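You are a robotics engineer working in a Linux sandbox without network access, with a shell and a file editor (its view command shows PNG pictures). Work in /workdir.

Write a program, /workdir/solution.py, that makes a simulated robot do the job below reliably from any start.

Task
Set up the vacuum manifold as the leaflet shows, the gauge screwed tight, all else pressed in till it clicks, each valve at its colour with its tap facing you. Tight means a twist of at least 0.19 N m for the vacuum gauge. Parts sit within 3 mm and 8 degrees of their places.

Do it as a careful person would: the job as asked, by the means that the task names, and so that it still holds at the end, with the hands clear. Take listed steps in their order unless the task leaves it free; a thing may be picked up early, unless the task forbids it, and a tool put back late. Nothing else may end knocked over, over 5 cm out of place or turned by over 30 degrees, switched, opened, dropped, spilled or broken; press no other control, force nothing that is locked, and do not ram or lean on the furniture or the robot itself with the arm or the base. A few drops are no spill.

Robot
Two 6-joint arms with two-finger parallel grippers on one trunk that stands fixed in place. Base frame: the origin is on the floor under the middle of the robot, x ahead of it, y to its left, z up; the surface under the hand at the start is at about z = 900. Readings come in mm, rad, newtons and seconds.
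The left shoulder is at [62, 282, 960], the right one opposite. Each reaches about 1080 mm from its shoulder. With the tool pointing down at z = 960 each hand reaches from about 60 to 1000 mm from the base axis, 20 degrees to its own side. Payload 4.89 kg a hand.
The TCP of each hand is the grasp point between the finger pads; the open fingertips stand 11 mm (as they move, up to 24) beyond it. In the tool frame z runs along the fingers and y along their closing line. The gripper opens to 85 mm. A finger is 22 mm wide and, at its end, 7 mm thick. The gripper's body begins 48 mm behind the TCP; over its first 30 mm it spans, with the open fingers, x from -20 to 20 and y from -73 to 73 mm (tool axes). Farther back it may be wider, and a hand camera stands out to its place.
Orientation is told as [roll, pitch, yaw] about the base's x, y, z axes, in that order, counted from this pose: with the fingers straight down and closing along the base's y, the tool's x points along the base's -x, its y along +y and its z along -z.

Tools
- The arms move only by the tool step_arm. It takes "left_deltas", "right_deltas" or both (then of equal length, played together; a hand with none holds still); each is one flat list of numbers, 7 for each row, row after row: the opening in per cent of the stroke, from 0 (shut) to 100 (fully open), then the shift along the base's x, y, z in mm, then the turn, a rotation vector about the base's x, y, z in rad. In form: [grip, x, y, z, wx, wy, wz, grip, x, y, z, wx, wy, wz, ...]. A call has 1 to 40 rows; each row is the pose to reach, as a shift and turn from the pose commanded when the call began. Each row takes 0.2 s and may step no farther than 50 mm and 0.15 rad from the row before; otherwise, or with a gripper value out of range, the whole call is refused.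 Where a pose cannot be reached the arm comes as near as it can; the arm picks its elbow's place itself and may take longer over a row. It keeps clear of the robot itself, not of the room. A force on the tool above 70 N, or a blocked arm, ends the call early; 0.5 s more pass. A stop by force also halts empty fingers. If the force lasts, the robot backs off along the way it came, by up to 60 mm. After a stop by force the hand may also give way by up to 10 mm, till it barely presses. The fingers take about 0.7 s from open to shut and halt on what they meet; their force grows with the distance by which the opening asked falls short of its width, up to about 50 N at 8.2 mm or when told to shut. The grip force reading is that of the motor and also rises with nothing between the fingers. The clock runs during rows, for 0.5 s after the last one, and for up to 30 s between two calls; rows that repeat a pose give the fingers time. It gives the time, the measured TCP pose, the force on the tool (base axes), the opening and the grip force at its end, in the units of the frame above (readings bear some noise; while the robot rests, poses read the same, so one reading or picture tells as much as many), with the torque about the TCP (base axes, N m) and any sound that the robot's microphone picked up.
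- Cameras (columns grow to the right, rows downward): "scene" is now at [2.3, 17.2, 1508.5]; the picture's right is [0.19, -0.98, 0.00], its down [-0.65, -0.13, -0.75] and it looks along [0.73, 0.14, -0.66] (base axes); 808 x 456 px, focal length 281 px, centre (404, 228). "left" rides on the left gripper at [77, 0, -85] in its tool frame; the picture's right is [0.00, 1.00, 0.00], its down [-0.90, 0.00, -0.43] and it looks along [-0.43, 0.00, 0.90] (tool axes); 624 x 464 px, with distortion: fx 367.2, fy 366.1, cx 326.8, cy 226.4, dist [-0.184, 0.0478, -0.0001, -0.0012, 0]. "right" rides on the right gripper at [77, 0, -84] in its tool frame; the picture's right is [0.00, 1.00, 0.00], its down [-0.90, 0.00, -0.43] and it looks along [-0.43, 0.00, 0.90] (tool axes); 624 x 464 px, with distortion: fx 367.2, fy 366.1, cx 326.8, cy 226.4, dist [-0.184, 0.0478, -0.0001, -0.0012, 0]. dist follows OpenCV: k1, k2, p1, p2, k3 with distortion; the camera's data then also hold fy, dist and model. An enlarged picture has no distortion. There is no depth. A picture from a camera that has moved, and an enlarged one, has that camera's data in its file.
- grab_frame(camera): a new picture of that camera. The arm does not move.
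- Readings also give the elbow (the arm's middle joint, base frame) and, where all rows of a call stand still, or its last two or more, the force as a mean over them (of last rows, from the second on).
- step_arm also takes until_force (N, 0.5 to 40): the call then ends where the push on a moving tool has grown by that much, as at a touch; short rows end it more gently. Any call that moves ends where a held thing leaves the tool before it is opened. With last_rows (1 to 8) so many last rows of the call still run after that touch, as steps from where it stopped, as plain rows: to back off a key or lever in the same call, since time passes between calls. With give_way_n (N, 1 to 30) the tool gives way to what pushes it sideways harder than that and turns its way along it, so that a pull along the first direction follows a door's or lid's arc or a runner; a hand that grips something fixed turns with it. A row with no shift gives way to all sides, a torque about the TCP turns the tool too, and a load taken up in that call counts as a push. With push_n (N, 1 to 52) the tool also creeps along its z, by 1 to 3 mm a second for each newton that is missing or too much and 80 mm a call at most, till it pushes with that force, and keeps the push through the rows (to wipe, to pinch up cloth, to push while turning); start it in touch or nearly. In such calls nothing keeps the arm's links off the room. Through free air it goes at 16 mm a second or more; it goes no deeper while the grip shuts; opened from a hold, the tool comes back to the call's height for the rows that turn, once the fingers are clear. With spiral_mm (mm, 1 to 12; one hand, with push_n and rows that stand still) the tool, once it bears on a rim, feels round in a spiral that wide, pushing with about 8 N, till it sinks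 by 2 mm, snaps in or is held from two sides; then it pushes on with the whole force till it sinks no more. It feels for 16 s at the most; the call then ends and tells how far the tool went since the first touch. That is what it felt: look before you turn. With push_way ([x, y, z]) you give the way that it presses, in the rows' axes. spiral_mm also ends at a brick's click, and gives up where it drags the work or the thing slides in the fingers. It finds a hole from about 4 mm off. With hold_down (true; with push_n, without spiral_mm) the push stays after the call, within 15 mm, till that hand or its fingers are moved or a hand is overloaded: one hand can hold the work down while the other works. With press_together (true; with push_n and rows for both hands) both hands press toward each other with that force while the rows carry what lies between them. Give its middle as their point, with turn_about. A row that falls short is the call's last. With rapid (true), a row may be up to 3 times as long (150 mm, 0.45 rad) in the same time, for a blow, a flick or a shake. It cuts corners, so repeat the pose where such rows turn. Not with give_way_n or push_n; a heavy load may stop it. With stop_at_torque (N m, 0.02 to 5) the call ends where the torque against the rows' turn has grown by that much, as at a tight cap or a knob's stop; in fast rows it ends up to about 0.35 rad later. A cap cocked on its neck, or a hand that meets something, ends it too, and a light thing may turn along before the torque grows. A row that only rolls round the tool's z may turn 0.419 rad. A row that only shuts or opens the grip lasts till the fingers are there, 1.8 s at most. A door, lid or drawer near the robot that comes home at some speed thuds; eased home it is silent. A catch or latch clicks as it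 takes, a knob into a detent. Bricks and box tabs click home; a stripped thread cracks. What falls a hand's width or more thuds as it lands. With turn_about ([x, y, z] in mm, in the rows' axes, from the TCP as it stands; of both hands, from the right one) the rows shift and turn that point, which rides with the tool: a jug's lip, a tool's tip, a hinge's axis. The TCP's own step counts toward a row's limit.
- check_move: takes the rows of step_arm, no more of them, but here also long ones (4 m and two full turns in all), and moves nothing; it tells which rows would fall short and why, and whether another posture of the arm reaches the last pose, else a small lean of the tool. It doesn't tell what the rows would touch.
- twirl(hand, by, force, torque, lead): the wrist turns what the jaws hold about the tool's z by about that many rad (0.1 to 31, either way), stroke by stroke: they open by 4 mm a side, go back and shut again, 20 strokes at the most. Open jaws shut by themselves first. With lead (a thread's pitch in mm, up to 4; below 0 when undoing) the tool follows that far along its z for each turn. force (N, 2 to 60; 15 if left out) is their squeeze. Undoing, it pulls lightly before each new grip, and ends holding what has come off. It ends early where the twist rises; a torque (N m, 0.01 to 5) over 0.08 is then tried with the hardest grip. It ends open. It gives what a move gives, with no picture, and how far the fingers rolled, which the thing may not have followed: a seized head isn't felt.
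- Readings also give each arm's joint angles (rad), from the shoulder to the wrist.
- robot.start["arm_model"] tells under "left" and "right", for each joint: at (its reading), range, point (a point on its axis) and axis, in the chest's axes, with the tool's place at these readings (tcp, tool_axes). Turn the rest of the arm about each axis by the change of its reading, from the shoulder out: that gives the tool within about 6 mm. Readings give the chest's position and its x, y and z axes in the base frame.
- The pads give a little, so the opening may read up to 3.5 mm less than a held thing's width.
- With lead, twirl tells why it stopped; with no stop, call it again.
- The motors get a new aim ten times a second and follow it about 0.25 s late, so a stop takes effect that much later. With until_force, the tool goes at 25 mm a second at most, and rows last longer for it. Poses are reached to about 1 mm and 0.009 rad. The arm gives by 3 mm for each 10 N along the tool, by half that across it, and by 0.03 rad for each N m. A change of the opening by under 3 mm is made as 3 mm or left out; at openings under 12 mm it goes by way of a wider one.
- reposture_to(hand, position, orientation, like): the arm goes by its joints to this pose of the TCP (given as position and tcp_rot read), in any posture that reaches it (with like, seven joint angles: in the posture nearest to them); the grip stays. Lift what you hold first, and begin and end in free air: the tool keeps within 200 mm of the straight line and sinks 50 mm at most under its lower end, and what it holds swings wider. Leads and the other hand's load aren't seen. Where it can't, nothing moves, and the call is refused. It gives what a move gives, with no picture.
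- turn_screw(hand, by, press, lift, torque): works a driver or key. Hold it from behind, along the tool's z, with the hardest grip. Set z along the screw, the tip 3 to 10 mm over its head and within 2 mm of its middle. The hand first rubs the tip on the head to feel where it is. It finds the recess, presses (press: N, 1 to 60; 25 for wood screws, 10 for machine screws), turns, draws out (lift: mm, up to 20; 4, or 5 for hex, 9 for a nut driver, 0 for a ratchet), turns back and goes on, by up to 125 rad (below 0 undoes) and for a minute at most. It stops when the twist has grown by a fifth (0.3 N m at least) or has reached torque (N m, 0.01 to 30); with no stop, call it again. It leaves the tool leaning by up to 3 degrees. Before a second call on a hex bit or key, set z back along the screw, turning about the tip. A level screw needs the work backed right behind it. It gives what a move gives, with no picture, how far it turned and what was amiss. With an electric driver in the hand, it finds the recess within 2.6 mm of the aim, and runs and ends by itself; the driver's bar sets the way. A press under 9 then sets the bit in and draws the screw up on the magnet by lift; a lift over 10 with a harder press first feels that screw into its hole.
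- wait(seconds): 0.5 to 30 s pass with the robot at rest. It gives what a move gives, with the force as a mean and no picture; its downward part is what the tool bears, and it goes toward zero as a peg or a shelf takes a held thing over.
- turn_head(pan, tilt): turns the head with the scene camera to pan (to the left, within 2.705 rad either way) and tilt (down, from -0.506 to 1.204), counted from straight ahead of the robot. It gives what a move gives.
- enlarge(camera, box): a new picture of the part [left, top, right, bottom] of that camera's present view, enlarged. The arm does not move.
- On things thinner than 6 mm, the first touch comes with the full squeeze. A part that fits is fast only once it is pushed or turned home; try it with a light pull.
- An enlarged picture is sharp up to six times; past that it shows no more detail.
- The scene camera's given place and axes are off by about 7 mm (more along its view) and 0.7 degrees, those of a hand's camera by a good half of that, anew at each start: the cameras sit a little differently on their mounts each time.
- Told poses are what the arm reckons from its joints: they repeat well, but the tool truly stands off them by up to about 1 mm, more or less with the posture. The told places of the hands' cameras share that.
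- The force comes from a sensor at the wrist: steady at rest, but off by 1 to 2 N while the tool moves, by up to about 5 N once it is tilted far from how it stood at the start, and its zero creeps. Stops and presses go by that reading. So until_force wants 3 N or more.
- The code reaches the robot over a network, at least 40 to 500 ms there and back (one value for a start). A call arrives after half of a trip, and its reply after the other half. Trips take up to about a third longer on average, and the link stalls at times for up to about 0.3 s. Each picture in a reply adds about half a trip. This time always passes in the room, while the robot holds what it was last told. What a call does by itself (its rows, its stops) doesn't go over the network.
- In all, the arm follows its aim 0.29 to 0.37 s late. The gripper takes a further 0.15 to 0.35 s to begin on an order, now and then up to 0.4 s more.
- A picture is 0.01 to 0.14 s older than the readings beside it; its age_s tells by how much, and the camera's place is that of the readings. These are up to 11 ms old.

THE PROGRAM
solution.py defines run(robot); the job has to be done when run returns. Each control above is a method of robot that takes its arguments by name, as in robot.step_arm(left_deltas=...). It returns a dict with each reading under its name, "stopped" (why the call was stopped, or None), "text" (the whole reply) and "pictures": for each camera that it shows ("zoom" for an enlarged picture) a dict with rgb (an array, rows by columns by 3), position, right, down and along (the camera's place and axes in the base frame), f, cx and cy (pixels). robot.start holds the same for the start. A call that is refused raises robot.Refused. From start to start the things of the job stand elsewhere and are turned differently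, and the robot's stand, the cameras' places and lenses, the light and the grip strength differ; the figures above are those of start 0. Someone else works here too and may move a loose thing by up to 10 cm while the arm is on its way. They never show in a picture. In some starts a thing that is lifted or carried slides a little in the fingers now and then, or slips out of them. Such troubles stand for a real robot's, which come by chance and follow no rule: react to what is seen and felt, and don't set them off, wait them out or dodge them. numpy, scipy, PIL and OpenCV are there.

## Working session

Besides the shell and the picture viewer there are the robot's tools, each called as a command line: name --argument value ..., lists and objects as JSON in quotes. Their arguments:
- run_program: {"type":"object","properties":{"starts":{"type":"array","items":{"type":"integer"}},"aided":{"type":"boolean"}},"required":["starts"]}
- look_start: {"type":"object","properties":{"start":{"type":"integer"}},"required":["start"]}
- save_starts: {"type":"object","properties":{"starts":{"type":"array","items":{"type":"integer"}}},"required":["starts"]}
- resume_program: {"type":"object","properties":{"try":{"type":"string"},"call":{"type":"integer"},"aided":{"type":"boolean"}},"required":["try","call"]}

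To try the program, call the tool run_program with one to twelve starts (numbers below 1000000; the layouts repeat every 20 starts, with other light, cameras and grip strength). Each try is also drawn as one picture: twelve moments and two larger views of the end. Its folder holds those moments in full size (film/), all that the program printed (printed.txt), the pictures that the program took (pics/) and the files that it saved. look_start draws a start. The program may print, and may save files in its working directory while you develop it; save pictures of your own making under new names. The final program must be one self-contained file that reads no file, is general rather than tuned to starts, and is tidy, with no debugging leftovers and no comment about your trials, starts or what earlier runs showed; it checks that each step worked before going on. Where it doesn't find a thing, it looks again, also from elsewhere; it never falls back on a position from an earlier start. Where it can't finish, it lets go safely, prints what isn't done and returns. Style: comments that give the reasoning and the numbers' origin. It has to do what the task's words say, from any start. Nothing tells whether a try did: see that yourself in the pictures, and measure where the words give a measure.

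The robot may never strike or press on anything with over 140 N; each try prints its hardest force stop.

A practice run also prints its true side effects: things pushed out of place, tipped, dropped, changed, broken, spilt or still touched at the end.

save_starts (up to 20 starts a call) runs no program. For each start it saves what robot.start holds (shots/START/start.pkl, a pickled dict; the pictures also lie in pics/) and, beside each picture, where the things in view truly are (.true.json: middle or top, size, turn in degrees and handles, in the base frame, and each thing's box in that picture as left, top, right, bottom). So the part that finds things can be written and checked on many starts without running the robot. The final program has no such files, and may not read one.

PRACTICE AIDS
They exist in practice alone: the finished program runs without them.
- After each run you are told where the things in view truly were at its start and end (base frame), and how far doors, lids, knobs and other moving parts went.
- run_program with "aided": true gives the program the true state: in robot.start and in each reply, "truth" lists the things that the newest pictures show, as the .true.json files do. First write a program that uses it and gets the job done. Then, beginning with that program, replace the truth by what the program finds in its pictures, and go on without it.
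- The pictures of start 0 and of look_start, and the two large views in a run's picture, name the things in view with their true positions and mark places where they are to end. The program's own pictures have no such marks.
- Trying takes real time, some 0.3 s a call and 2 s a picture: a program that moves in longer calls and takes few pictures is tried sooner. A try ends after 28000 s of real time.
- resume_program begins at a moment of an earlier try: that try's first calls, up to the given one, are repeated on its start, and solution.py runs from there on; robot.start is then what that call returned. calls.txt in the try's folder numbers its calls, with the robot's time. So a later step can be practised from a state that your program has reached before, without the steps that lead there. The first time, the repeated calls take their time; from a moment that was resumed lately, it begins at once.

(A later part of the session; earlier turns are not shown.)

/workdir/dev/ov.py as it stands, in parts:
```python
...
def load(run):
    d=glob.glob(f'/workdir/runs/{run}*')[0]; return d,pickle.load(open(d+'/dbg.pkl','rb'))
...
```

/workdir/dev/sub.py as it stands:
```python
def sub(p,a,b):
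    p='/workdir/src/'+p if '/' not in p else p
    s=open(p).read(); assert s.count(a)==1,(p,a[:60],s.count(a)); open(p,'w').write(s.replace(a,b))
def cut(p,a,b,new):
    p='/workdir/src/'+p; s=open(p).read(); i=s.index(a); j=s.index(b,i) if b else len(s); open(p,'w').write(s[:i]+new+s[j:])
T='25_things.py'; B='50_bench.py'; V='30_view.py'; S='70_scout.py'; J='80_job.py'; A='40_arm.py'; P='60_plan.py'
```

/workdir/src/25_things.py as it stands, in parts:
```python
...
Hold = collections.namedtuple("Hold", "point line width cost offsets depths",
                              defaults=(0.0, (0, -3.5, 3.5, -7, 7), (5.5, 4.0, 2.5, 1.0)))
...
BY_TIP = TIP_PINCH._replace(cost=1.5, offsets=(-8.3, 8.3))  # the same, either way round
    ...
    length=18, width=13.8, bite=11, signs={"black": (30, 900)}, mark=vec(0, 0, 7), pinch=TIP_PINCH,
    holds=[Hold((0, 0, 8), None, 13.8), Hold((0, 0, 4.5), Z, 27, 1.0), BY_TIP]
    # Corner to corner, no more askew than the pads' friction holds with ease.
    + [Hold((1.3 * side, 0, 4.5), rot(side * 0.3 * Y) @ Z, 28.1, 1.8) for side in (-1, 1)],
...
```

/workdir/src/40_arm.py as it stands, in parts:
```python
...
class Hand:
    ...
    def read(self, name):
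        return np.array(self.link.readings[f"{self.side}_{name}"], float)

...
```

```bash
cd /workdir && cat src/70_scout.py; ls runs | tail -30; for s in 0 8 12; do echo == $s; grep -v "fit " runs/037_start$s/log.txt | grep -v spot | cut -c1-170 | tail -48; done
```

```text
# ---------------------------------------------------------------------------
# Finding things, and finding them again.
# ---------------------------------------------------------------------------
SMALL_TURNS = np.radians(np.arange(-12, 13, 4))
SIDES = (0.0, -0.9, 0.9)  # yaws to look from, one after the other
# Four pictures cover the tray and the bench in front of it; these are their middles.
OUTLOOKS = ((40, 0, 0), (40, 330, 0), (-190, 0, 0), (40, -300, 0))


class Scout:
    """The two hands as eyes.  One works at a time, while the other waits aside."""

    def __init__(self, robot):
        self.link, self.bench = Link(robot), Bench()
        self.left, self.right = Hand(self.link, "left"), Hand(self.link, "right")

    def park(self, hand):
        if self.bench.tray is None:
            hand.move(hand.parking)
        elif norm(hand.aim[:3, 3] - hand.parking[:3, 3]) > 5:
            travel(hand, hand.parking, self.bench)

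    def go(self, hand, goal):
        self.park(self.right if hand is self.left else self.left)
        travel(hand, goal, self.bench)

    def face(self, hand, point, distance, yaw=0.0, lean=0.0):
        if not hand.part:
            hand.opening = STROKE  # open fingers hide the least
        self.go(hand, vantage(hand, self.bench, point, distance, yaw, lean))

    def look(self, hand, at=None, span=None):
        """A view that knows what stands in the way of loose parts."""
        view = hand.look(at, span)
        view.screens += self.bench.screens()
        return view

    def find_tray(self):
        """Search the head's picture for the tray, over all of the bench in reach."""
        picture = self.link.start["pictures"]["scene"]
        for pan in (0.0, 0.3, -0.3, None):
            camera = pose(axes_from(vec(*picture["along"]), vec(*picture["right"])), picture["position"])
            view = View(picture, camera, bench_white(picture["rgb"]))
            score, tray = find_level(view, TRAY, level(750, 0, BENCH_HEIGHT + TRAY_FLOOR), (250, 280),
                                     SMALL_TURNS, 8)
            # This camera is coarse, and the arms hide some of the rim.
            if score > 0.3:
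                self.bench.tray = level(*tray[:3, 3], heading(tray[:3, 0]))
                return
            if pan is not None:
                self.park(self.left)
                self.park(self.right)
                self.link.call("turn_head", pan=pan, tilt=0.7)
                picture = self.link.call("grab_frame", camera="scene")["pictures"]["scene"]
        raise Trouble("the tray wasn't found")

    def locate(self, hand, name, shapes, near, reach, span, height_mm=0.5):
        """Find a fixture near a pose on the tray: first in a whole picture, then in an
        enlarged one.  Gives its pose and both views."""
        for yaw in SIDES:
            self.face(hand, near[:3, 3], 360, yaw)
            wide = hand.look()
            wide.white = hand.white = bench_white(wide.rgb)
            _, place = find_level(wide, shapes, near, reach, SMALL_TURNS, 3, height_mm)
            close = hand.look(place[:3, 3], span)
            score, place = refine(close, shapes, place, on_surface(3, 0.02, height_mm), 2.5, gap=1.5)
            if score > GOOD_FIT:
                return place, wide, close
        raise Trouble(f"the {name} wasn't found")

    def find_manifold(self, hand):
        bench = self.bench
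        bench.manifold, _, far = self.locate(hand, "manifold", bench.assembly(),
                                             up(bench.tray, MANIFOLD_HEIGHT), (120, 150), 360, 4.0)
        return far

    def set_up(self, hand):
        """Calibrate a hand's camera; the manifold's height gives the tray's."""
        bench = self.bench
        for _ in range(3):
            self.park(hand)
            hand.see_pads()
            far = self.find_manifold(hand)
            self.face(hand, apply(bench.manifold, (0, -25, 0)), CLOSE)
            score, manifold = hand.calibrate([far, hand.look()], bench.manifold)
            if score > GOOD_FIT:
                bench.manifold, bench.tray[2, 3] = manifold, manifold[2, 3] - MANIFOLD_HEIGHT
                return
        raise Trouble(f"the {hand.side} camera couldn't be calibrated")

    def fit_tray(self, view):
        score, tray = find_level(view, TRAY, self.bench.tray, (45, 45), np.radians((-3, 0, 3)), 2.5, 0.1)
        if score > GOOD_FIT:
            self.bench.tray = tray

    def find_rack(self):
        """The rack stands in the right half of the tray, with the gauge and the columns."""
        bench = self.bench
        rack, wide, close = self.locate(self.right, "rack", RACK, bench.tray @ shift(0, -280, 0),
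                                        (120, 150), 230)
        self.fit_tray(wide)
        bench.loose = [(part, T) for part, T in bench.loose if not bench.in_rack(part, T)]
        bench.rack = rack
        close.screens.append((rack, RACK))
        bench.loose += [(part, T) for part in RACKED_AT for score, T in find_racked(close, part, rack)
                        if score > part.least]
        for hole in COLUMN_HOLES:
            if all(norm((rack @ hole - T)[:2, 3]) > 12 for _, T in bench.racked()):
                score, place = find_wedged(close, rack @ hole)
                if score > COLUMN.least:
                    bench.note(COLUMN, place)

    def find_leaflet(self):
        """It stands beyond the tray's left end, where the left forearm may meet it."""
        bench = self.bench
        near = bench.tray @ shift(0, 480, -TRAY_FLOOR)
        for yaw in (0.7, 1.1):
            self.face(self.left, apply(near, (80, 80, 100)), 560, yaw, 0.45)
            score, place = find_level(self.left.look(), LEAFLET, near, (240, 100),
                                      np.radians(np.arange(-10, 31, 2.5)), 5)
            if score > 0.3:
                bench.leaflet = place
                return

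    def find_holder(self):
        """The holder lies in the left half of the tray, with most loose parts about it."""
        bench = self.bench
        bench.holder, wide, _ = self.locate(self.left, "holder", HOLDER, bench.tray @ shift(0, 280, 0),
                                            (120, 150), 230)
        self.fit_tray(wide)
        wide.screens += bench.screens()
        self.survey(self.left, wide)

    def unplaced(self, part):
        """How many parts of this kind are neither fitted nor held."""
        placed = [p for p, _ in self.bench.fitted.values()] + [self.left.part, self.right.part]
        return KIT[part] - placed.count(part)

    def wanted(self, sought):
        """The kinds of parts to look out for.  The gauge and the columns are hard to tell
        from other things, and are only looked for by name."""
        return [part for part in KIT if self.unplaced(part) and (part is sought or part not in RACKED_AT)]

    def survey(self, hand, wide, sought=None):
        """Enlarge each patch of a telling colour that no known part accounts for.  Gives
        the doubtful finds of the sought part, best first."""
        bench, enlarged, doubts = self.bench, [], []
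        for part in self.wanted(sought):
            for pixel in bench.sightings(wide, part):
                point = wide.at_height(pixel, bench.floor + 12)
                if not bench.known(wide, part, pixel) and all(norm(point - p) > 15 for p in enlarged):
                    doubts += self.inspect(hand, point, part)
                    enlarged.append(point)
        return [place for _, place, part in sorted(doubts, key=lambda entry: -entry[0]) if part is sought]

    def inspect(self, hand, point, sought):
        """Bring up to date what is known of the parts in a close-up about a point.  Gives
        (agreement, pose, part) of the finds that are too faint to go by."""
        bench = self.bench
        view = self.look(hand, point, 160 if sought in RACKED_AT else 120)
        kinds = self.wanted(sought)
        expected = [(part, T) for part, T in bench.loose if part in kinds and bench.plausible(view, part, T)]
        found = [(*bench.settle(view, part, T), part) for part, T in expected]
        for part, T in expected:
            bench.forget(part, T)
        for score, place, part in found:
            if score > part.sure:
                bench.note(part, place)
        found += [(*bench.spot(view, part, pixel), part) for part in kinds
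                  for pixel in bench.sightings(view, part) if not bench.known(view, part, pixel)]
        doubts = []
        for score, place, part in sorted(found, key=lambda entry: entry[0]):
            if score > 0.6 * part.least:
                if bench.believes(view, part, place, score):
                    bench.note(part, place)
                else:
                    doubts.append((score, place, part))
        return doubts

    def nearer(self, point):
        return self.left if apply(inv(self.bench.tray), point)[1] > -20 else self.right

    def hunt(self, part, count, outlooks, yaws=(0.0,)):
        """Look over the bench till so many loose parts of this kind are known.  In dim
        light a part and a shadow look alike from afar, so the camera goes close."""
        bench = self.bench
        for yaw, outlook in itertools.product(yaws, apply(bench.tray, outlooks)):
            doubts = []
            if len(bench.places(part)) < count:
                with contextlib.suppress(Trouble):  # there are other places to look from
                    hand = self.nearer(outlook)
                    self.face(hand, outlook, 330, yaw)
                    doubts = self.survey(hand, self.look(hand), part)
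            for point in map(part.middle, doubts[:2]):
                if len(bench.places(part)) < count:
                    with contextlib.suppress(Trouble):
                        self.face(self.nearer(point), point, CLOSE, yaw)
                        self.inspect(self.nearer(point), point, part)

    def seek(self, part):
        """The places of the loose parts of this kind.  If none is known, look all over the
        bench, then from other sides, for what hides behind the holder or the manifold."""
        if part in RACKED_AT and not self.bench.places(part):
            self.find_rack()
        self.hunt(part, 1, OUTLOOKS, (0.0, -1.4, 1.4))
        if not self.bench.places(part):
            raise Trouble(f"no {part.name} was found")
        return self.bench.places(part)

    def find_again(self, hand, part, place):
        """Look at a loose part from close by; it may have been moved."""
        bench = self.bench
        if bench.in_rack(part, place) or bench.on_manifold(place):
            view = self.look(hand, apply(place, (0, 0, part.length)), 110)
            score, found = fit_standing(view, part, place)
            bench.forget(part, place)
            if score > part.least:
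                bench.note(part, found)
        else:
            self.inspect(hand, part.middle(place), part)
        for found in bench.places(part):
            if norm(part.middle(found) - part.middle(place)) < 25:
                return found
        bench.phantoms.append((part, place))
        raise Trouble(f"the {part.name} isn't where it was")

    def look_after(self, hand, part, place):
        """See how a part has come to lie that was left about here."""
        self.bench.note(part, place)
        self.face(hand, part.middle(place), CLOSE, heading(-hand.aim[:3, 0]))
        self.inspect(hand, part.middle(place), part)

    def check_manifold(self, hand, point):
        """Fit the manifold afresh in this hand's own view, from close by: the errors of
        the arm and the camera then drop out between the held part and its port."""
        bench = self.bench
        view = hand.look(point, 190)
        view.screens += [(bench.manifold @ T, part.shapes) for part, T in bench.fitted.values()]
        if hand.part:
            view.screens.append((hand.tool @ hand.grasp, hand.part.shapes))
        score, found = refine(view, bench.assembly(), bench.manifold, on_surface(2, 0.003, 0.7), 2.5, gap=0.7)
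        if score < GOOD_FIT:
            raise Trouble("the manifold isn't where it was")
        bench.manifold = found

    def check_width(self, hand):
        if hand.empty:
            part, hand.part = hand.part, None
            raise Trouble(f"the {part.name} slipped from the {hand.side} hand")

    def check_load(self, hand):
        """Fit the held part in the hand's own view: it shifts as the fingers shut, and
        it may slide later.  Whatever it does, its axis stays midway between the pads."""
        self.check_width(hand)
        part, tool = hand.part, hand.tool
        guess = tool @ hand.grasp
        view = hand.look(part.middle(guess), part.length + 50)
        score, found = refine(view, part.shapes, guess, vec(2, 2, 2, 0.05, 0.05, 0.05), 3, gap=0.6,
                              belief=lambda T: apply(inv(tool) @ T, (0 * Z, 30 * Z))[:, 1] / 0.3)
        if score < 0.35:  # lower than GOOD_FIT, as the pads hide the clearest edges
            raise Trouble(f"the {part.name} doesn't sit as it should in the {hand.side} hand")
        # One picture tells the distance only to about 1.5 mm.  The grasp told it to
        # about 0.6 mm, unless the part has plainly moved since.
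        sight = unit(part.middle(found) - view.camera[:3, 3])
        moved = part.middle(found) - part.middle(guess)
        doubt = 0.6 + norm(np.cross(moved, sight))
        hand.grasp = inv(tool) @ shift(-sight * (moved @ sight) * 1.5 ** 2 / (1.5 ** 2 + doubt ** 2)) @ found

    def watch_seat(self, hand, part, seat, sides):
        """For each of these sides (None is where the hand is), the pose of a part that stands
        on a seat, or None.  The hole fixes it sideways, so one picture tells height and turn."""
        bench = self.bench
        for side in sides:
            try:
                if side is not None:
                    self.face(hand, part.middle(bench.manifold @ seat), CLOSE, side)
                self.check_manifold(hand, apply(bench.manifold, seat[:3, 3]))
            except Trouble:
                continue
            home = bench.manifold @ seat
            view = hand.look(part.middle(home), part.length + 60)
            poses = [home @ turn(yaw * Z) for yaw in (YAWS if part in VALVES.values() else [0])]
            guesses = [T for _, T in search(view, part.shapes, poses, np.outer(np.arange(TIP + 1), Z), 1)]
            slack = vec(0.3, 0.3, 2, 0.01, 0.01, 0.1)
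            score, found = best_of(refine(view, part.shapes, T, slack, 2.5, gap=0.7)
                                   for T in [home] + guesses[:1])
            yield found if score > part.least else None

    def sits_wrong(self, hand, part, seat):
        """Whether pictures show a fitted part standing proud or turned; one good view clears
        it.  A part that is home reads up to 3 mm high, a valve that isn't about 7 mm."""
        wrong = False
        for found in self.watch_seat(hand, part, seat, (None, *SIDES)):
            if found is not None:
                error = inv(self.bench.manifold @ seat) @ found
                wrong = error[2, 3] > 3.5 or part in VALVES.values() and abs(heading(error[:3, 0])) > 0.11
                if not wrong:
                    break
        return wrong
031_start19
031_start8
032_start61
032_start62
032_start63
032_start64
032_start65
032_start66
032_start67
032_start68
032_start69
032_start70
032_start71
032_start72
033_start62
033_start68
033_start69
033_start70
034_start9
035_start10
035_start13
035_start2
035_start9
036_start0
036_start13
036_start15
036_start6
037_start0
037_start12
037_start8
== 0
  0    0.0 set_up right
  6    9.6    cal 0.96 [3.67 4.26 1.73] [ 0.18 -0.02 -0.17] [0. 0. 0.]
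  6    9.6  find_manifold right
 15   24.1    cal 0.79 [3.75 4.04 1.76] [ 0.06 -0.07 -0.17] [611.37 145.06 963.79]
 15   24.1 find_rack
 19   29.0 set_up left
 23   36.6    cal 0.82 [ 0.34  4.51 -5.84] [0.02 0.06 0.16] [0. 0. 0.]
 23   36.6  find_manifold left
 32   51.0    cal 0.65 [ 0.09  3.78 -5.77] [-0.39  0.17  0.13] [611.71 145.56 963.88]
 32   51.0 find_leaflet
 35   56.3   leaflet (array([797.2 , 570.44, 898.81]), 17.1)
 35   56.3 find_holder
 48   60.8 drag_out stopper 
 48   60.8    grasp left c0.03 w0 lean0 yaw-15 [711.75  77.22 943.01] 0.0s
 48   60.8    grasp right c0.03 w0 lean0 yaw-15 [711.75  77.22 943.01] 0.0s
 48   60.8    grasp left c0.03 w0 lean0 yaw-15 [711.75  77.22 943.01] 0.0s
 51   98.5    grasp left c0.00 w0 lean0 yaw-15 [710.23  76.62 943.21] 0.0s
 54  108.7    . step_arm left stopped in row 16 (left hand): touch; the commanded pose now lies on the ro [] [710.7, 76.5, 942.2] [0.2, -1.0, 1.3]
 60  120.0 !! DRAG sto[711  74 911]t90 -> ['sto[726  68 911]t89']
 60  120.0 drag_out stopper 
 60  120.0    grasp left c0.00 w0 lean0 yaw-15 [633.12 513.59 943.16] 0.0s
 60  120.0    grasp right None 3.5s
 60  120.0    grasp left c0.00 w0 lean0 yaw-15 [633.12 513.59 943.16] 0.0s
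 63  129.6    grasp left c0.05 w0 lean0 yaw-45 [633.5  511.33 942.9 ] 0.0s
 66  133.7    grasp left c0.00 w0 lean0 yaw-45 [633.41 511.21 943.03] 0.0s
 69  148.7    . step_arm left stopped in row 15 (left hand): touch; the commanded pose now lies on the ro [] [633.3, 511.8, 941.7] [-0.2, -0.5, 1.3]
 75  160.3 !! DRAG sto[636 515 911]t91 -> ['sto[643 506 911]t90']
 75  160.3 drag_out red valve 
 75  160.3    grasp left c0.05 w0 lean0 yaw-15 [678.07 314.46 943.44] 0.0s
 75  160.3    grasp right c1.18 w0 lean30 yaw-75 [681.2  302.76 940.2 ] 2.0s
 75  160.3    grasp left c0.05 w0 lean0 yaw-15 [678.07 314.46 943.44] 0.0s
 78  167.4    grasp left c0.00 w0 lean0 yaw-15 [677.16 313.89 943.34] 0.0s
 81  178.3    . step_arm left stopped in row 15 (left hand): touch; the commanded pose now lies on the ro [] [677.1, 313.9, 942.0] [0.1, -0.6, 1.2]
 87  189.5 !! DRAG red[665 303 911]t91 -> ['red[680 289 911]t90']
 87  189.5 drag_out blue valve 
 87  189.5    grasp left c0.00 w0 lean0 yaw-15 [544.5  360.28 943.34] 0.0s
 87  189.5    grasp right c0.66 w0 lean15 yaw-75 [546.12 354.23 942.52] 0.9s
 87  189.5    grasp left c0.00 w0 lean0 yaw-15 [544.5  360.28 943.34] 0.0s
 90  199.9    grasp left c0.00 w0 lean0 yaw-15 [543.73 360.15 943.22] 0.0s
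 93  211.0    . step_arm left stopped in row 15 (left hand): touch; the commanded pose now lies on the ro [] [543.6, 359.8, 941.6] [0.2, -1.4, 2.2]
 95  216.0    . step_arm left stopped in row 10 (left hand): touch; the commanded pose now lies on the ro [] [547.4, 346.0, 942.0] [-1.5, -0.6, 4.1]
 99  220.6 !! DRAG blu[560 354 912]t92 -> ['blu[562 347 911]t91']
== 8
  0    0.0 set_up right
  6    7.6    cal 0.88 [ 1.48  2.83 -6.39] [ 0.16  0.05 -0.  ] [0. 0. 0.]
  6    7.6  find_manifold right
 15   18.2    cal 0.75 [ 2.25  2.42 -6.25] [-0.05 -0.21  0.25] [761.62 145.12 963.38]
 15   18.2 find_rack
 19   21.4 set_up left
 23   26.7    cal 0.86 [-0.26 -2.7  -0.12] [ 0.02  0.29 -0.18] [0. 0. 0.]
 23   26.7  find_manifold left
 32   37.5    cal 0.69 [-0.86 -2.69 -0.11] [ 0.03  0.58 -0.21] [760.89 145.29 964.08]
 32   37.5 find_leaflet
 35   41.6   leaflet (array([849.97, 568.38, 899.53]), 21.3)
 35   41.6 find_holder
 49   44.6 drag_out stopper 
 49   44.6    grasp left c0.03 w0 lean0 yaw-15 [852.73  89.32 943.1 ] 0.0s
 49   44.6    grasp right c1.12 w0 lean15 yaw15 [853.2   89.45 944.09] 1.8s
 49   44.6    grasp left c0.03 w0 lean0 yaw-15 [852.73  89.32 943.1 ] 0.0s
 52   70.6    grasp left c0.00 w0 lean0 yaw-15 [853.54  88.61 943.09] 0.0s
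 55   79.2    . step_arm left stopped in row 17 (left hand): touch; the commanded pose now lies on the ro [] [853.8, 88.8, 941.0] [-0.6, -0.2, 1.4]
 57   83.6    . step_arm left stopped in row 12 (left hand): touch; the commanded pose now lies on the ro [] [869.8, 93.4, 941.9] [-0.7, 0.5, 0.3]
 61   87.5 !! DRAG sto[856  88 911]t90 -> ['sto[861  93 911]t90']
 61   87.5 drag_out stopper 
 61   87.5    grasp left c0.39 w0 lean0 yaw-75 [788.08 506.01 943.22] 0.1s
 61   87.5    grasp right None 2.9s
 61   87.5    grasp left c0.39 w0 lean0 yaw-75 [788.08 506.01 943.22] 0.1s
 64   95.1    grasp left c0.28 w0 lean0 yaw-75 [788.54 505.44 943.24] 0.1s
 67  103.8    . step_arm left stopped in row 16 (left hand): touch; the commanded pose now lies on the ro [] [788.6, 505.3, 941.5] [-0.3, 0.0, 1.4]
 73  113.3 !! DRAG sto[786 504 911]t91 -> ['sto[785 503 911]t89']
 73  113.3 drag_out red valve 
 73  113.3    grasp left c0.10 w0 lean0 yaw-15 [850.53 311.48 943.46] 0.0s
 73  113.3    grasp right None 3.5s
 73  113.3    grasp left c0.10 w0 lean0 yaw-15 [850.53 311.48 943.46] 0.0s
 76  122.1    grasp left c0.00 w0 lean0 yaw-15 [850.76 311.34 943.42] 0.0s
 79  130.8    . step_arm left stopped in row 16 (left hand): touch; the commanded pose now lies on the ro [] [850.6, 311.4, 941.6] [0.3, -0.3, 1.4]
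 85  140.4 !! DRAG red[836 302 912]t91 -> ['red[843 292 913]t89']
 85  140.4 drag_out green valve 
 85  140.4    grasp left c1.11 w0 lean15 yaw-15 [873.96 421.28 944.43] 0.6s
 85  140.4    grasp right None 1.7s
 85  140.4    grasp left c1.11 w0 lean15 yaw-15 [873.96 421.28 944.43] 0.6s
 89  150.7    grasp left c1.08 w0 lean15 yaw-15 [874.16 421.34 944.55] 0.6s
 92  160.4    . step_arm left stopped in row 15 (left hand): touch; the commanded pose now lies on the ro [] [875.0, 421.3, 943.6] [-0.2, 0.7, 0.7]
 98  169.8 !! DRAG gre[875 438 912]t92 -> ['gre[876 439 912]t92']
== 12
  0    0.0 set_up right
  6    7.4    cal 0.92 [ 4.18 -0.34 -2.16] [0.06 0.07 0.36] [0. 0. 0.]
  6    7.4  find_manifold right
 15   18.7    cal 0.76 [ 4.5  -0.56 -2.09] [-0.06 -0.09  0.37] [711.45  94.6  963.77]
 15   18.7 find_rack
 19   22.2 set_up left
 23   28.0    cal 0.88 [ 0.09 -0.26 -7.6 ] [0.26 0.05 0.41] [0. 0. 0.]
 23   28.0  find_manifold left
 32   39.3    cal 0.80 [-0.15 -0.53 -7.51] [0.13 0.17 0.42] [711.68  95.92 962.77]
 32   39.3 find_leaflet
 35   43.5   leaflet (array([647.9 , 535.46, 897.65]), 12.0)
 35   43.5 find_holder
 57   75.5 drag_out stopper 
 57   75.5    grasp left c0.03 w0 lean0 yaw-15 [641.35 364.44 941.83] 0.0s
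 57   75.5    grasp right c1.67 w0 lean30 yaw15 [635.51 362.87 942.08] 3.4s
 57   75.5    grasp left c0.03 w0 lean0 yaw-15 [641.35 364.44 941.83] 0.0s
 60   89.2    grasp left c0.00 w0 lean0 yaw-15 [641.23 364.16 941.9 ] 0.0s
 63   98.1    . step_arm left stopped in row 15 (left hand): touch; the commanded pose now lies on the ro [] [641.5, 364.4, 941.3] [0.0, 0.0, 1.1]
 65  101.9    . step_arm left stopped in row 8 (left hand): touch; the commanded pose now lies on the row [] [646.3, 372.7, 940.8] [-0.6, -0.3, 3.1]
 69  105.4 !! DRAG sto[645 365 910]t90 -> ['sto[645 366 910]t90']
 69  105.4 drag_out stopper 
 69  105.4    grasp left c1.14 w0 lean15 yaw15 [865.28  20.1  942.85] 1.4s
 69  105.4    grasp right c1.12 w0 lean15 yaw15 [865.28  20.1  942.85] 1.5s
 69  105.4    grasp left c1.14 w0 lean15 yaw15 [865.28  20.1  942.85] 1.4s
 73  115.8    grasp left c1.13 w0 lean15 yaw45 [863.12  21.85 942.88] 1.3s
 76  120.0    grasp left c1.13 w0 lean15 yaw15 [863.67  21.77 942.93] 1.3s
 79  123.9    grasp left c1.23 w0 lean15 yaw-75 [863.18  20.93 942.88] 1.5s
 82  129.7  !! the stopper looks different each time
 82  129.7 !! FAIL sto[866  23 910]t90 the stopper looks different each time
 82  129.7 drag_out green valve 
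 82  129.7    grasp left c0.67 w0 lean0 yaw-15 [853.15 448.14 942.22] 0.5s
 82  129.7    grasp right None 3.2s
 82  129.7    grasp left c0.67 w0 lean0 yaw-15 [853.15 448.14 942.22] 0.5s
 86  140.4    grasp left c0.56 w0 lean0 yaw-15 [852.74 448.39 942.13] 0.4s
 89  152.3    . step_arm left stopped in row 15 (left hand): touch; the commanded pose now lies on the ro [] [852.9, 448.0, 941.1] [-0.1, -0.2, 0.8]
 95  161.5 !! DRAG gre[873 457 910]t92 -> ['gre[873 457 910]t91']
 95  161.5 drag_out yellow valve 
 95  161.5    grasp left c1.14 w0 lean15 yaw-45 [722.5  453.33 943.81] 0.6s
 95  161.5    grasp right None 2.4s
 95  161.5    grasp left c1.14 w0 lean15 yaw-45 [722.5  453.33 943.81] 0.6s
 98  173.2    grasp left c0.85 w0 lean15 yaw-75 [722.95 449.99 943.02] 0.3s
101  178.9    grasp left c0.80 w0 lean15 yaw-75 [722.7  449.71 943.08] 0.3s
104  190.2    . step_arm left stopped in row 12 (left hand): touch; the commanded pose now lies on the ro [] [722.1, 449.7, 943.4] [0.0, -0.5, 1.4]
110  200.2 !! DRAG yel[728 468 916]t108 -> ['yel[727 467 915]t106']
```

```bash
cd /workdir && cat dev/t_why.py; ls runs/037_start0 runs/037_start0/pics | head -60; cat dev/mc2.py; grep -n "drag\|grasp" runs/036_start0/log.txt | head -20 | cut -c1-150
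```

```text
# why is there no grasp?  python3 dev/t_why.py RUN state part
__name__='x'
exec(open('/workdir/dev/ov.py').read()); import types,re,collections
d=glob.glob(f'/workdir/runs/{sys.argv[1]}*')[0]; S=pickle.load(open(f'{d}/s{sys.argv[2]}.pkl','rb')); b=bench_of(f'{d}/s{sys.argv[2]}.pkl')
st=pickle.load(open('/workdir/shots/0/start.pkl','rb')); link=types.SimpleNamespace(start=st,readings=st)
for part,place in [(p,T) for p,T in b.loose if sys.argv[3] in p.name]:
  print(desc(part,place))
  for hand in (Hand(link,'left'),Hand(link,'right')):
    ground, others = b.ground(), b.obstacles(without=(part, place), ground=False); body = apply(place, hull(part.shapes, 1.5))
    for k,hold in enumerate(part.holds):
        C=collections.Counter(); ar=-99
        for g in grasps(place,[hold]):
            T, points = g.tool, finger_points(g.width, g.opening)
            if clearance(ground, apply(T, points)).min() < 0.7: C['ground']+=1; continue
            room = clearance(others, apply(T, points)).min()
            if room<0.3: C['room']+=1; continue
            if clearance([(T, fingers(g.width + 2.4) + fingers(g.opening))], body).min() < 0.3: C['self']+=1; continue
            way = np.concatenate([apply(back(T, mm), points) for mm in (8, 18, 35)])
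            if not clearance(others, way).min() > min(room, 2) - 0.3: C['way']+=1; continue
            if not (hand.chain.reaches(T) and hand.chain.reaches(back(T, 18))): C['reach']+=1; continue
            a=arm_room(hand, T, others + ground); ar=max(ar,a)
            C['arm' if a<=10 else 'OK']+=1
        print(' ',hand.side,k,hold.width,dict(C),round(ar,1))
runs/037_start0:
calls.txt
dbg.pkl
film
film.png
log.txt
pics
printed.txt
solution.py

runs/037_start0/pics:
000_left.json
000_left.png
000_right.json
000_right.png
000_scene.json
000_scene.png
005_zoom.json
005_zoom.png
007_zoom.json
007_zoom.png
013_zoom.json
013_zoom.png
015_zoom.json
015_zoom.png
018_zoom.json
018_zoom.png
022_zoom.json
022_zoom.png
023_zoom.json
023_zoom.png
026_zoom.json
026_zoom.png
029_zoom.json
029_zoom.png
035_zoom.json
035_zoom.png
036_zoom.json
036_zoom.png
040_zoom.json
040_zoom.png
044_zoom.json
044_zoom.png
047_zoom.json
047_zoom.png
048_zoom.json
048_zoom.png
050_zoom.json
050_zoom.png
051_zoom.json
051_zoom.png
052_zoom.json
052_zoom.png
054_zoom.json
054_zoom.png
055_zoom.json
055_zoom.png
056_zoom.json
056_zoom.png
057_zoom.json
# dropped parts that rest against a rim or fixture, near the ways they are carried
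exec(open("/workdir/dev/lib.py").read()); import types,os
exec(os.environ.get('PATCH',''))
st=pickle.load(open('/workdir/shots/0/start.pkl','rb')); link=types.SimpleNamespace(start=st,readings=st)
H=[Hand(link,'left'),Hand(link,'right')]
rng=np.random.default_rng(1)
b=Bench(); b.tray=level(757,110,904); b.holder=b.tray@shift(0,300,0); b.manifold=b.tray@shift(-46,35,60); b.rack=b.tray@shift(0,-300,0)
true=[(b.tray,[Block((sx*146,-420,-9),(sx*150,420,8)) for sx in(-1,1)]+[Block((-150,sy*416,-9),(150,sy*420,8)) for sy in(-1,1)])]+b.fixtures()
for p in [dict(s=STOPPER,v=VALVES['red'])[k] for k in sys.argv[1]]:
    n=0;cs=[];t0=time.time()
    while n<40:
        R=rot(rng.uniform(0,6.3)*Z)@rot(math.pi/2*Y)@rot(math.radians(90+(0 if p is STOPPER else rng.choice([15,165])))*Z)
        x,y=rng.uniform(-175,30),rng.uniform(-160,250)
        T=pose(R,(x,y,0)); T=b.tray@up(T,-p.foot(T)-4*(x<-148))
        c=clearance(true,apply(T,hull(p.shapes,1.5))).min()
        if not 0<c<2: continue
        n+=1; g=best_grasp(H[0],b,p,T,grasps(T,p.holds)); cs.append(g.cost if g else 99)
        L=inv(b.tray)@T
        if not g: print(p.name,p.middle(L).round(0),round(math.degrees(heading(L[:3,2]))),round(math.degrees(heading(L[:3,0]))) if p is not STOPPER else '')
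    print(p.name,np.percentile(cs,[25,50,75,90,97]).round(1),'none',cs.count(99),round(time.time()-t0))
41: 49   59.2      grasp right c0.03 w47.6 lean0 yaw-15 [ 657.99 -248.56  975.05] 0.0s
43: 49   59.2       grasp right c0.03 w47.6 lean0 yaw-15 [ 657.99 -248.56  975.05] 0.0s
45: 54   99.0       grasp right c0.00 w47.6 lean0 yaw-15 [ 657.53 -248.27  975.62] 0.0s
101:159  291.1      grasp right None 0.0s
102:159  291.1      grasp right None 0.0s
103:159  291.1      grasp left None 0.0s
104:159  291.1      grasp left None 0.0s
105:159  291.1     grasp right None 0.0s
106:159  291.1     grasp left c0.76 w47.6 lean11 yaw-53 [682.59   4.34 945.41] 0.1s
107:159  291.1     grasp right c0.76 w47.6 lean11 yaw-53 [682.59   4.34 945.41] 0.1s
109:159  291.1      grasp left c0.76 w47.6 lean11 yaw-53 [682.59   4.34 945.41] 0.1s
110:165  320.0      grasp left c0.67 w47.6 lean11 yaw-53 [682.42   4.36 945.13] 0.1s
116:179  352.3     grasp right c0.09 w18 lean0 yaw-54 [439.44  -6.74 942.46] 0.0s
118:179  352.3      grasp right c0.09 w18 lean0 yaw-54 [439.44  -6.74 942.46] 0.0s
120:184  366.2      grasp right c0.00 w18 lean0 yaw-54 [438.88  -6.53 943.03] 0.0s
147:239  566.6     grasp right None 0.0s
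148:239  566.6     grasp right c0.85 w5.6 lean0 yaw-108 [702.26  57.27 929.93] 0.0s
150:239  566.6      grasp right c0.85 w5.6 lean0 yaw-108 [702.26  57.27 929.93] 0.0s
151:245  580.5      grasp right c1.11 w5.6 lean0 yaw-108 [701.45  56.95 931.35] 0.0s
176:278  644.6     grasp right None 0.0s
```

```bash
cd /workdir && cat dev/ov.py dev/lib.py | head -90; cat src/20_shapes.py | sed -n 1,183p | grep -n "^class\|^def\|    def "
```

```text
# python3 dev/ov.py RUN n1 n2 ... [raw]: pictures of a run with the fits drawn in -> v/a.png
exec(open('/workdir/dev/lib.py').read())
SH={p.name:p.shapes for p in [*VALVES.values(),STOPPER,COLUMN,GAUGE]}; SH.update(manifold=MANIFOLD,tray=TRAY,holder=HOLDER,rack=RACK,leaflet=LEAFLET)
def load(run):
    d=glob.glob(f'/workdir/runs/{run}*')[0]; return d,pickle.load(open(d+'/dbg.pkl','rb'))
def view_of(d,D,n):
    k=[e['n'] for e in D['views']].index(n); e=D['views'][k]; v=View(loadpic(sorted(glob.glob(f'{d}/pics/*_zoom.png'),key=lambda s:int(s.split('/')[-1].split('_')[0]))[k-len(D['views'])]),e['camera'],e['white']); v.tool=e['tool']; v.screens=[(e['tool'],fingers(e['width']))]; v.e=e; return v
def sheet(ims,cols=3,w=560):
    ims=[cv2.resize(i,(w,int(w*.735)),interpolation=cv2.INTER_AREA) for i in ims]; cols=min(cols,len(ims))
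    while len(ims)%cols: ims.append(ims[0]*0)
    cv2.imwrite('/workdir/v/a.png',np.vstack([np.hstack(ims[i:i+cols]) for i in range(0,len(ims),cols)]))
if __name__=='__main__' and len(sys.argv)>1:
    ims=[]; raw='raw' in sys.argv
    for a in sys.argv[1:]:
        if a=='raw': continue
        if not a.isdigit() or len(a)==3 and a[0]=='0': d,D=load(a); continue
        n=int(a); v=view_of(d,D,n); best={}
        for f in D['fits']:
            if f['n']==n and f['name'] and f['score']>best.get(f['name'],{'score':0})['score']: best[f['name']]=f
        ims.append(label(draw(v,[] if raw else [(SH[k],inv(f['camera'])@f['T']) for k,f in best.items()],gap=1.0 if v.f>600 else 3),f"{n} "+' '.join(f"{k[:3]}{f['score']:.2f}" for k,f in best.items())))
    sheet(ims,3 if len(ims)!=4 else 2,560 if len(ims)>4 else 640)
PARTS={p.name:p for p in [*VALVES.values(),STOPPER,COLUMN,GAUGE]}
def bench_of(path):
    d=pickle.load(open(path,'rb')); b=Bench(); b.__dict__.update(d['bench']); b.loose=[(PARTS[n],T) for n,T in d['loose']]; b.fitted={k:(PARTS[n],T) for k,(n,T) in d['fitted'].items()}; return b
def desc(p,T): return f"{p.name[:3]}{np.round(p.middle(T)).astype(int)}t{math.degrees(angle(T[:3,2],Z)):.0f}h{math.degrees(heading(T[:3,2])):.0f}"
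import glob,pickle,sys,json,time
sys.path.insert(0,'/workdir/dev')
from mont import mont
for _f in sorted(glob.glob('/workdir/src/*.py')): exec(compile(open(_f).read(),_f,'exec'))
np.set_printoptions(precision=2,suppress=True,linewidth=160)
def told(pic): return pose(Rotation.from_matrix(np.stack([pic['right'],pic['down'],pic['along']],1)).as_matrix(),pic['position'])
def loadpic(path):
    p=json.load(open(path[:-4]+'.json')); p={k:(np.array(v) if isinstance(v,list) else v) for k,v in p.items()}; p['rgb']=cv2.imread(path)[...,::-1].copy(); return p
def draw(view,items,gamma=0.7,gap=0.6):
    im=(255*(np.clip(view.rgb[...,::-1],0,255)/255)**gamma).astype(np.uint8).copy()
    for shapes,place in items:
        P,_=outline(shapes,inv(place)[:3,3],gap); L=apply(place,P)
        if len(P)==0: continue
        for u in view.pixels(L[view.shows(L)]): cv2.circle(im,(int(u[0]*16),int(u[1]*16)),12,(255,0,255),-1,cv2.LINE_AA,4)
    return im
def geofit(make,g0,viewsets,reaches=(1.5,1,.6,.4,.3,.3),gap=0.8,sig=None):
    """joint fit of geometry g and a free pose per (view,place)"""
    g=np.array(g0,float); places=[p.copy() for _,p in viewsets]; n=len(g)
    for reach in reaches:
        rows=[];rhs=[];N=n+6*len(places)
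        for k,(v,_) in enumerate(viewsets):
            pl=places[k]; sh=make(g); m=match_edges(v,sh,pl,reach,gap)
            if not m: continue
            P,nr,fo,st,sc=m; e=((v.pixels(apply(pl,P))-fo)*nr).sum(1)*sc
            J=np.zeros((len(P),N)); eye=inv(pl)[:3,3]
            from scipy.spatial import cKDTree
            A,At=join([s.edges(eye,gap) for s in sh]); idx=cKDTree(np.c_[A]).query(P)[1]
            for i in range(n):
                for d in(1e-3,-1e-3):
                    B,_=join([s.edges(eye,gap) for s in make(g+d*np.eye(n)[i])])
                    if len(B)==len(A): J[:,i]=(((v.pixels(apply(pl,B[idx]))-fo)*nr).sum(1)*sc-e)/d; break
            for i in range(6): J[:,n+6*k+i]=(((v.pixels(apply(pl@step6(1e-4*np.eye(6)[i]),P))-fo)*nr).sum(1)*sc-e)/1e-4
            w=np.sqrt(st)/(1+(e/max(.3*reach,.6*sc))**2)/(.05+.5*sc)
            rows.append(J*w[:,None]); rhs.append(-e*w)
        J=np.vstack(rows+[np.diag(np.r_[1/np.array(sig if sig is not None else [1.]*n),np.tile([.3,.3,.3,5,5,5],len(places))])]); r=np.concatenate(rhs+[np.zeros(N)])
        d=np.linalg.lstsq(J,r,rcond=None)[0]; g+=d[:n]
        places=[p@step6(d[n+6*k:n+6*k+6]) for k,p in enumerate(places)]
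    return g,places
import os
def logs(pattern='runs/01[012]_start*'):
    for d in sorted(glob.glob('/workdir/'+pattern),key=lambda s:int(s.split('start')[1])):
        if os.path.exists(d+'/log.pkl'): yield int(d.split('start')[1]),pickle.load(open(d+'/log.pkl','rb'))
def bgr(p): return np.ascontiguousarray(p['rgb'][...,::-1]).astype(np.uint8)
def label(im,t): im=im.copy(); cv2.putText(im,str(t),(4,22),0,0.8,(0,255,255),2); return im
def calib(L,h):
    E=[e for e in L if e['tag']=='pads' and e['h']==h]; V=[View(e['pic'],MOUNT,1) for e in E]
    best=search(V[0],pads(E[0]['w']),[np.eye(4)],grid((10,10,14),0.8),0.8)[0]
    M0=inv(best[1])@MOUNT
    x,a=fit([(v,pads(e['w']),lambda x:inv(M0@step6(x))) for v,e in zip(V,E)],np.zeros(6),lambda x:x/np.r_[[3]*3,[.005]*3],(1.5,1,.7,.5,.4,.4),gap=.7)
    return M0@step6(x),a,best[0]
def geofit2(make,g0,viewsets,sig,psig,reaches=(2,1.5,1.2,1,.8,.6,.5,.4,.4),gap=0.7):
    """like geofit, with poses anchored to their start"""
    from scipy.spatial import cKDTree
    g=np.array(g0,float); n=len(g); xs=np.zeros((len(viewsets),6))
    for reach in reaches:
        rows=[];rhs=[];N=n+xs.size
        for k,(v,p0) in enumerate(viewsets):
            pl=p0@step6(xs[k]); sh=make(g); m=match_edges(v,sh,pl,reach,gap)
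            if not m: continue
            P,nr,fo,st,sc=m; e=((v.pixels(apply(pl,P))-fo)*nr).sum(1)*sc
            J=np.zeros((len(P),N)); eye=inv(pl)[:3,3]
            A,At=join([s.edges(eye,gap) for s in sh]); idx=cKDTree(A).query(P)[1]
            for i in range(n):
                for d in(1e-3,-1e-3):
                    B,_=join([s.edges(eye,gap) for s in make(g+d*np.eye(n)[i])])
9:def slab(start, way, low, high):
16:def between(a, b, gap):
20:class Line:
24:    def __init__(self, a, b):
27:    def edges(self, eye, gap):
32:class Ring(Line):
35:    def __init__(self, centre, radius, colour=None, axis=Z):
40:    def edges(self, eye, gap):
46:class Patch(Line):
49:    def __init__(self, points, colour):
52:    def edges(self, eye, gap):
56:class Rod:
60:    def __init__(self, low, high, radius, top_radius=None, colour=None, axis=Z, at=(0, 0, 0),
69:    def edges(self, eye, gap):
84:    def blocks(self, points, eye):
94:    def hull(self, gap):
97:    def distance(self, points):
104:class Block:
107:    def __init__(self, low, high, bevel=0.0, colour=None):
113:    def edges(self, eye, gap):
132:    def blocks(self, points, eye):
137:    def hull(self, gap):
142:    def distance(self, points):
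147:def join(pieces):
152:def solids(shapes):
156:def hull(shapes, gap):
161:def hidden(shapes, points, eye):
168:def outline(shapes, eye, gap):
175:def patches(shapes, eye):
```

```bash
cd /workdir && python3 dev/ov.py 037_start0 51 63 66 75 raw; python3 - <<'E'
import pickle,glob
D=pickle.load(open('/workdir/runs/037_start0/dbg.pkl','rb'))
print([e['n'] for e in D['views']])
for e in D['views']:
    if e['n'] in (66,75,51,60):
        print(e['n'],[(x['name'],x['centre'],x.get('tilt')) for x in e['truth'] or [] if 'stop' in x['name'] or 'hold' in x['name'] or 'tray' in x['name']])
E
```

```text
[4, 6, 11, 12, 15, 18, 19, 21, 23, 28, 29, 32, 35, 38, 39, 40, 41, 42, 43, 44, 45, 46, 47, 48, 51, 60, 63, 66, 75, 78, 87, 90, 99]
51 [('luer stopper', [635.0, 515.0, 911.0], 90), ('luer stopper', [709.0, 73.0, 911.0], 90), ('manifold tray', [657.0, 110.0, 906.0], 0), ('column holder', [657.0, -190.0, 921.0], 0), ('valve holder', [657.0, 410.0, 912.0], 0)]
60 [('luer stopper', [636.0, 513.0, 911.0], 90), ('luer stopper', [725.0, 68.0, 911.0], 90), ('manifold tray', [657.0, 110.0, 906.0], 0), ('column holder', [657.0, -190.0, 921.0], 0)]
66 [('luer stopper', [636.0, 513.0, 911.0], 90), ('luer stopper', [725.0, 68.0, 911.0], 90), ('valve holder', [657.0, 410.0, 912.0], 0)]
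75 [('luer stopper', [642.0, 506.0, 911.0], 90), ('luer stopper', [725.0, 68.0, 911.0], 90), ('valve holder', [657.0, 410.0, 912.0], 0)]
```

View /workdir/v/a.png

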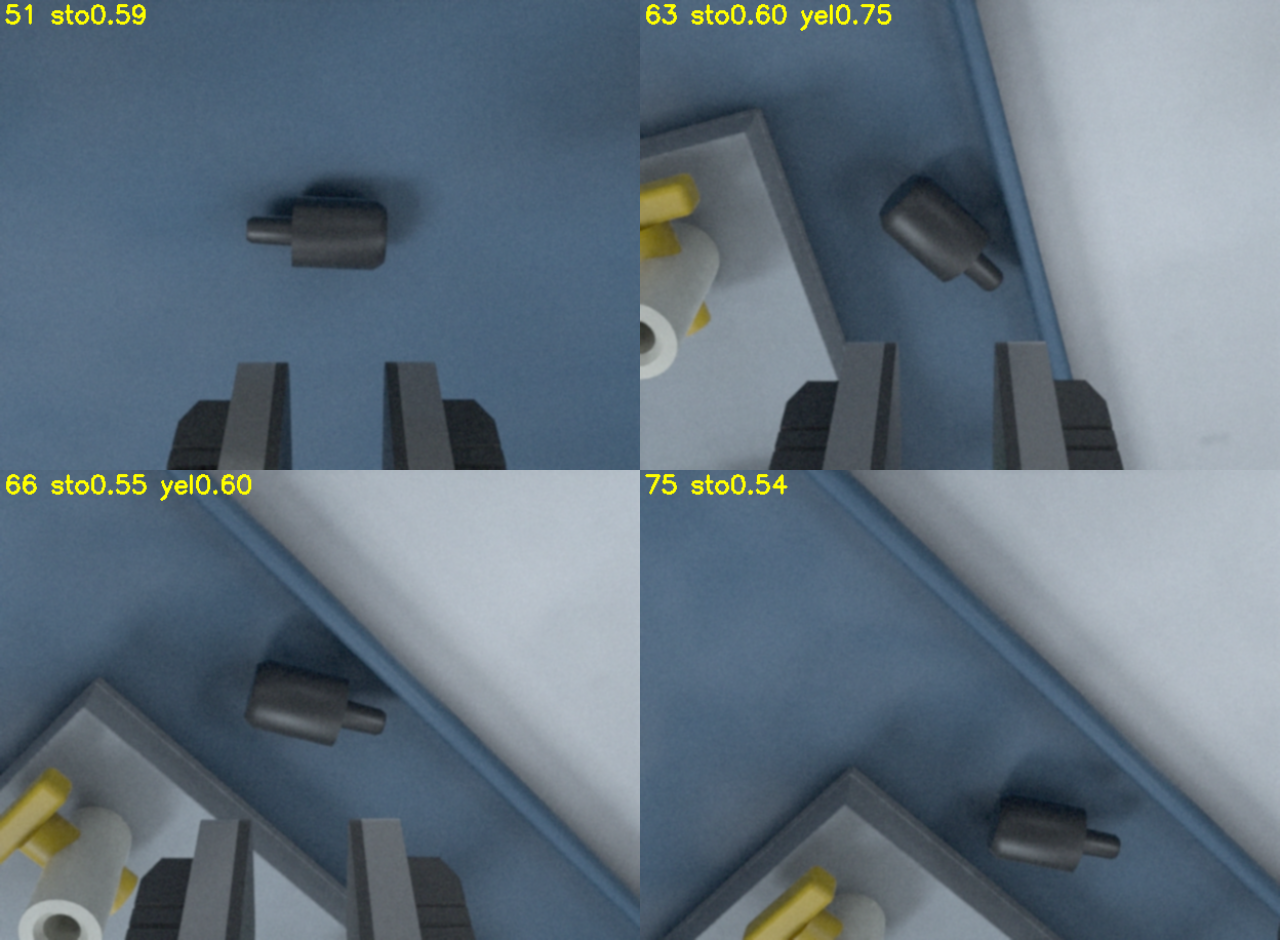

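```bash
cd /workdir; cp -r src /tmp/src_v4; python3 - <<'E'
exec(open('/workdir/dev/sub.py').read())
sub(T,"""    holds=[Hold((0, 0, 8), None, 13.8), Hold((0, 0, 4.5), Z, 27, 1.0), BY_TIP]
""","""    holds=[Hold((0, 0, 8), None, 13.8), Hold((0, 0, 4.5), Z, 27, 1.0), BY_TIP,
           # Between top and shoulder, just above the tip: the fingers then pass over the tray's rim.
           Hold((0, 0, 9), Z, 18, 2.0, depths=(-3.7,))]
""")
E
ls runs/036_start0/*.pkl runs/036_start15/*.pkl | tr '\n' ' '; grep -n "STEP\|!!" runs/036_start15/log.txt | cut -c1-200 | tail -30
```

```text
runs/036_start0/dbg.pkl runs/036_start0/s1099.pkl runs/036_start0/s1156.pkl runs/036_start0/s1345.pkl runs/036_start0/s1515.pkl runs/036_start0/s1690.pkl runs/036_start0/s1704.pkl runs/036_start0/s1892.pkl runs/036_start0/s239.pkl runs/036_start0/s278.pkl runs/036_start0/s335.pkl runs/036_start0/s365.pkl runs/036_start0/s455.pkl runs/036_start0/s481.pkl runs/036_start0/s49.pkl runs/036_start0/s507.pkl runs/036_start0/s519.pkl runs/036_start0/s583.pkl runs/036_start0/s596.pkl runs/036_start0/s62.pkl runs/036_start0/s667.pkl runs/036_start0/s690.pkl runs/036_start0/s701.pkl runs/036_start0/s812.pkl runs/036_start0/s924.pkl runs/036_start15/dbg.pkl runs/036_start15/s1010.pkl runs/036_start15/s1016.pkl runs/036_start15/s110.pkl runs/036_start15/s1278.pkl runs/036_start15/s1352.pkl runs/036_start15/s145.pkl runs/036_start15/s1596.pkl runs/036_start15/s1848.pkl runs/036_start15/s2092.pkl runs/036_start15/s217.pkl runs/036_start15/s221.pkl runs/036_start15/s2340.pkl runs/036_start15/s2583.pkl runs/036_start15/s358.pkl runs/036_start15/s381.pkl runs/036_start15/s404.pkl runs/036_start15/s429.pkl runs/036_start15/s451.pkl runs/036_start15/s475.pkl runs/036_start15/s49.pkl runs/036_start15/s499.pkl runs/036_start15/s523.pkl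 runs/036_start15/s535.pkl runs/036_start15/s620.pkl runs/036_start15/s632.pkl runs/036_start15/s718.pkl runs/036_start15/s777.pkl runs/036_start15/s837.pkl runs/036_start15/s863.pkl runs/036_start15/s886.pkl runs/036_start15/s897.pkl runs/036_start15/s98.pkl 506:535  955.6 STEP the valve in port 1 1 ['sto[803  39 911]t90', 'blu[731 378 912]t91', 'yel[702 459 913]t93', 'col[ 773 -141  942]t0', 'col[ 842 -141  943]t0', 'col[ 842 -191  943]t0', 'col[ 773 -19
570:620 1100.8 STEP the valve in port 2 0 ['sto[803  39 911]t90', 'blu[731 378 912]t91', 'yel[702 459 913]t93', 'gre[887 474 912]t91', 'col[ 842 -191  943]t0', 'col[ 773 -140  943]t0', 'col[ 842 -140 
583:632 1131.7    !! the left arm was stopped: INJECTED
585:632 1131.7 STEP the valve in port 2 1 ['sto[803  39 911]t90', 'blu[731 378 912]t91', 'gre[887 474 912]t91', 'col[ 842 -191  943]t0', 'col[ 773 -140  943]t0', 'col[ 842 -140  943]t0', 'col[ 773 -19
650:718 1271.2 STEP the valve in port 4 0 ['sto[803  39 911]t90', 'gre[887 474 912]t91', 'col[ 843 -190  943]t0', 'col[ 843 -140  943]t0', 'col[ 773 -140  942]t0', 'col[ 773 -190  942]t0', 'blu[731 37
688:777 1384.4 STEP the valve in port 5 0 ['sto[803  39 911]t90', 'col[ 843 -190  943]t0', 'col[ 843 -140  943]t0', 'col[ 773 -140  942]t0', 'col[ 773 -190  942]t0', 'blu[731 379 912]t91']
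726:837 1497.9 STEP the column on valve 1 0 ['sto[803  39 911]t90', 'col[ 843 -190  943]t0', 'col[ 843 -140  943]t0', 'col[ 773 -140  942]t0', 'col[ 773 -190  942]t0']
751:863 1539.7 STEP the column on valve 2 0 ['sto[803  39 911]t90', 'col[ 843 -140  943]t0', 'col[ 773 -140  942]t0', 'col[ 773 -190  942]t0']
776:886 1573.7 STEP the column on valve 4 0 ['sto[803  39 911]t90', 'col[ 773 -140  942]t0', 'col[ 773 -190  942]t0']
789:897 1593.0   !! the right arm was stopped: INJECTED
791:897 1593.0 STEP the column on valve 4 1 ['sto[803  39 911]t90', 'col[ 773 -190  942]t0']
864:1010 1787.4 STEP the column on valve 5 0 ['sto[803  39 911]t90', 'col[668  93 916]t84']
877:1016 1798.9    !! the column isn't where it was
879:1016 1798.9 STEP the column on valve 5 1 ['sto[803  39 911]t90']
990:1278 2328.1    !! no column was found
992:1278 2328.1 STEP the column on valve 5 2 ['sto[804  38 912]t90']
1048:1352 2464.7    !! the column isn't where it was
1050:1352 2464.7 STEP the column on valve 5 3 ['sto[804  38 912]t90']
1160:1596 2942.3    !! no column was found
1162:1596 2942.3 STEP the column on valve 5 4 ['sto[803  36 912]t91']
1285:1848 3444.1    !! no column was found
1287:1848 3444.1 STEP the column on valve 5 5 ['sto[803  36 912]t91']
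1411:2092 3911.0    !! no column was found
1413:2092 3911.0 STEP the column on valve 5 6 ['sto[804  37 912]t90']
1520:2340 4391.9    !! no column was found
1522:2340 4391.9 STEP the column on valve 5 7 ['sto[804  37 912]t90']
1631:2583 4848.5    !! no column was found
1633:2583 4848.5 STEP the column on valve 5 8 ['sto[804  36 913]t91']
1742:2821 5306.5    !! no column was found
1744:2821 5306.5 !! Not done the column on valve 5
```

```bash
cd /workdir && timeout 550 python3 dev/mc2.py s
```

```text
stopper [-37. 213.   7.] -40 
stopper [-92.  -5.   7.] 128 
stopper [ -8. -66.   7.] 53 
stopper [ 1.1  2.4  3.1  4.8 99. ] none 3 12
```

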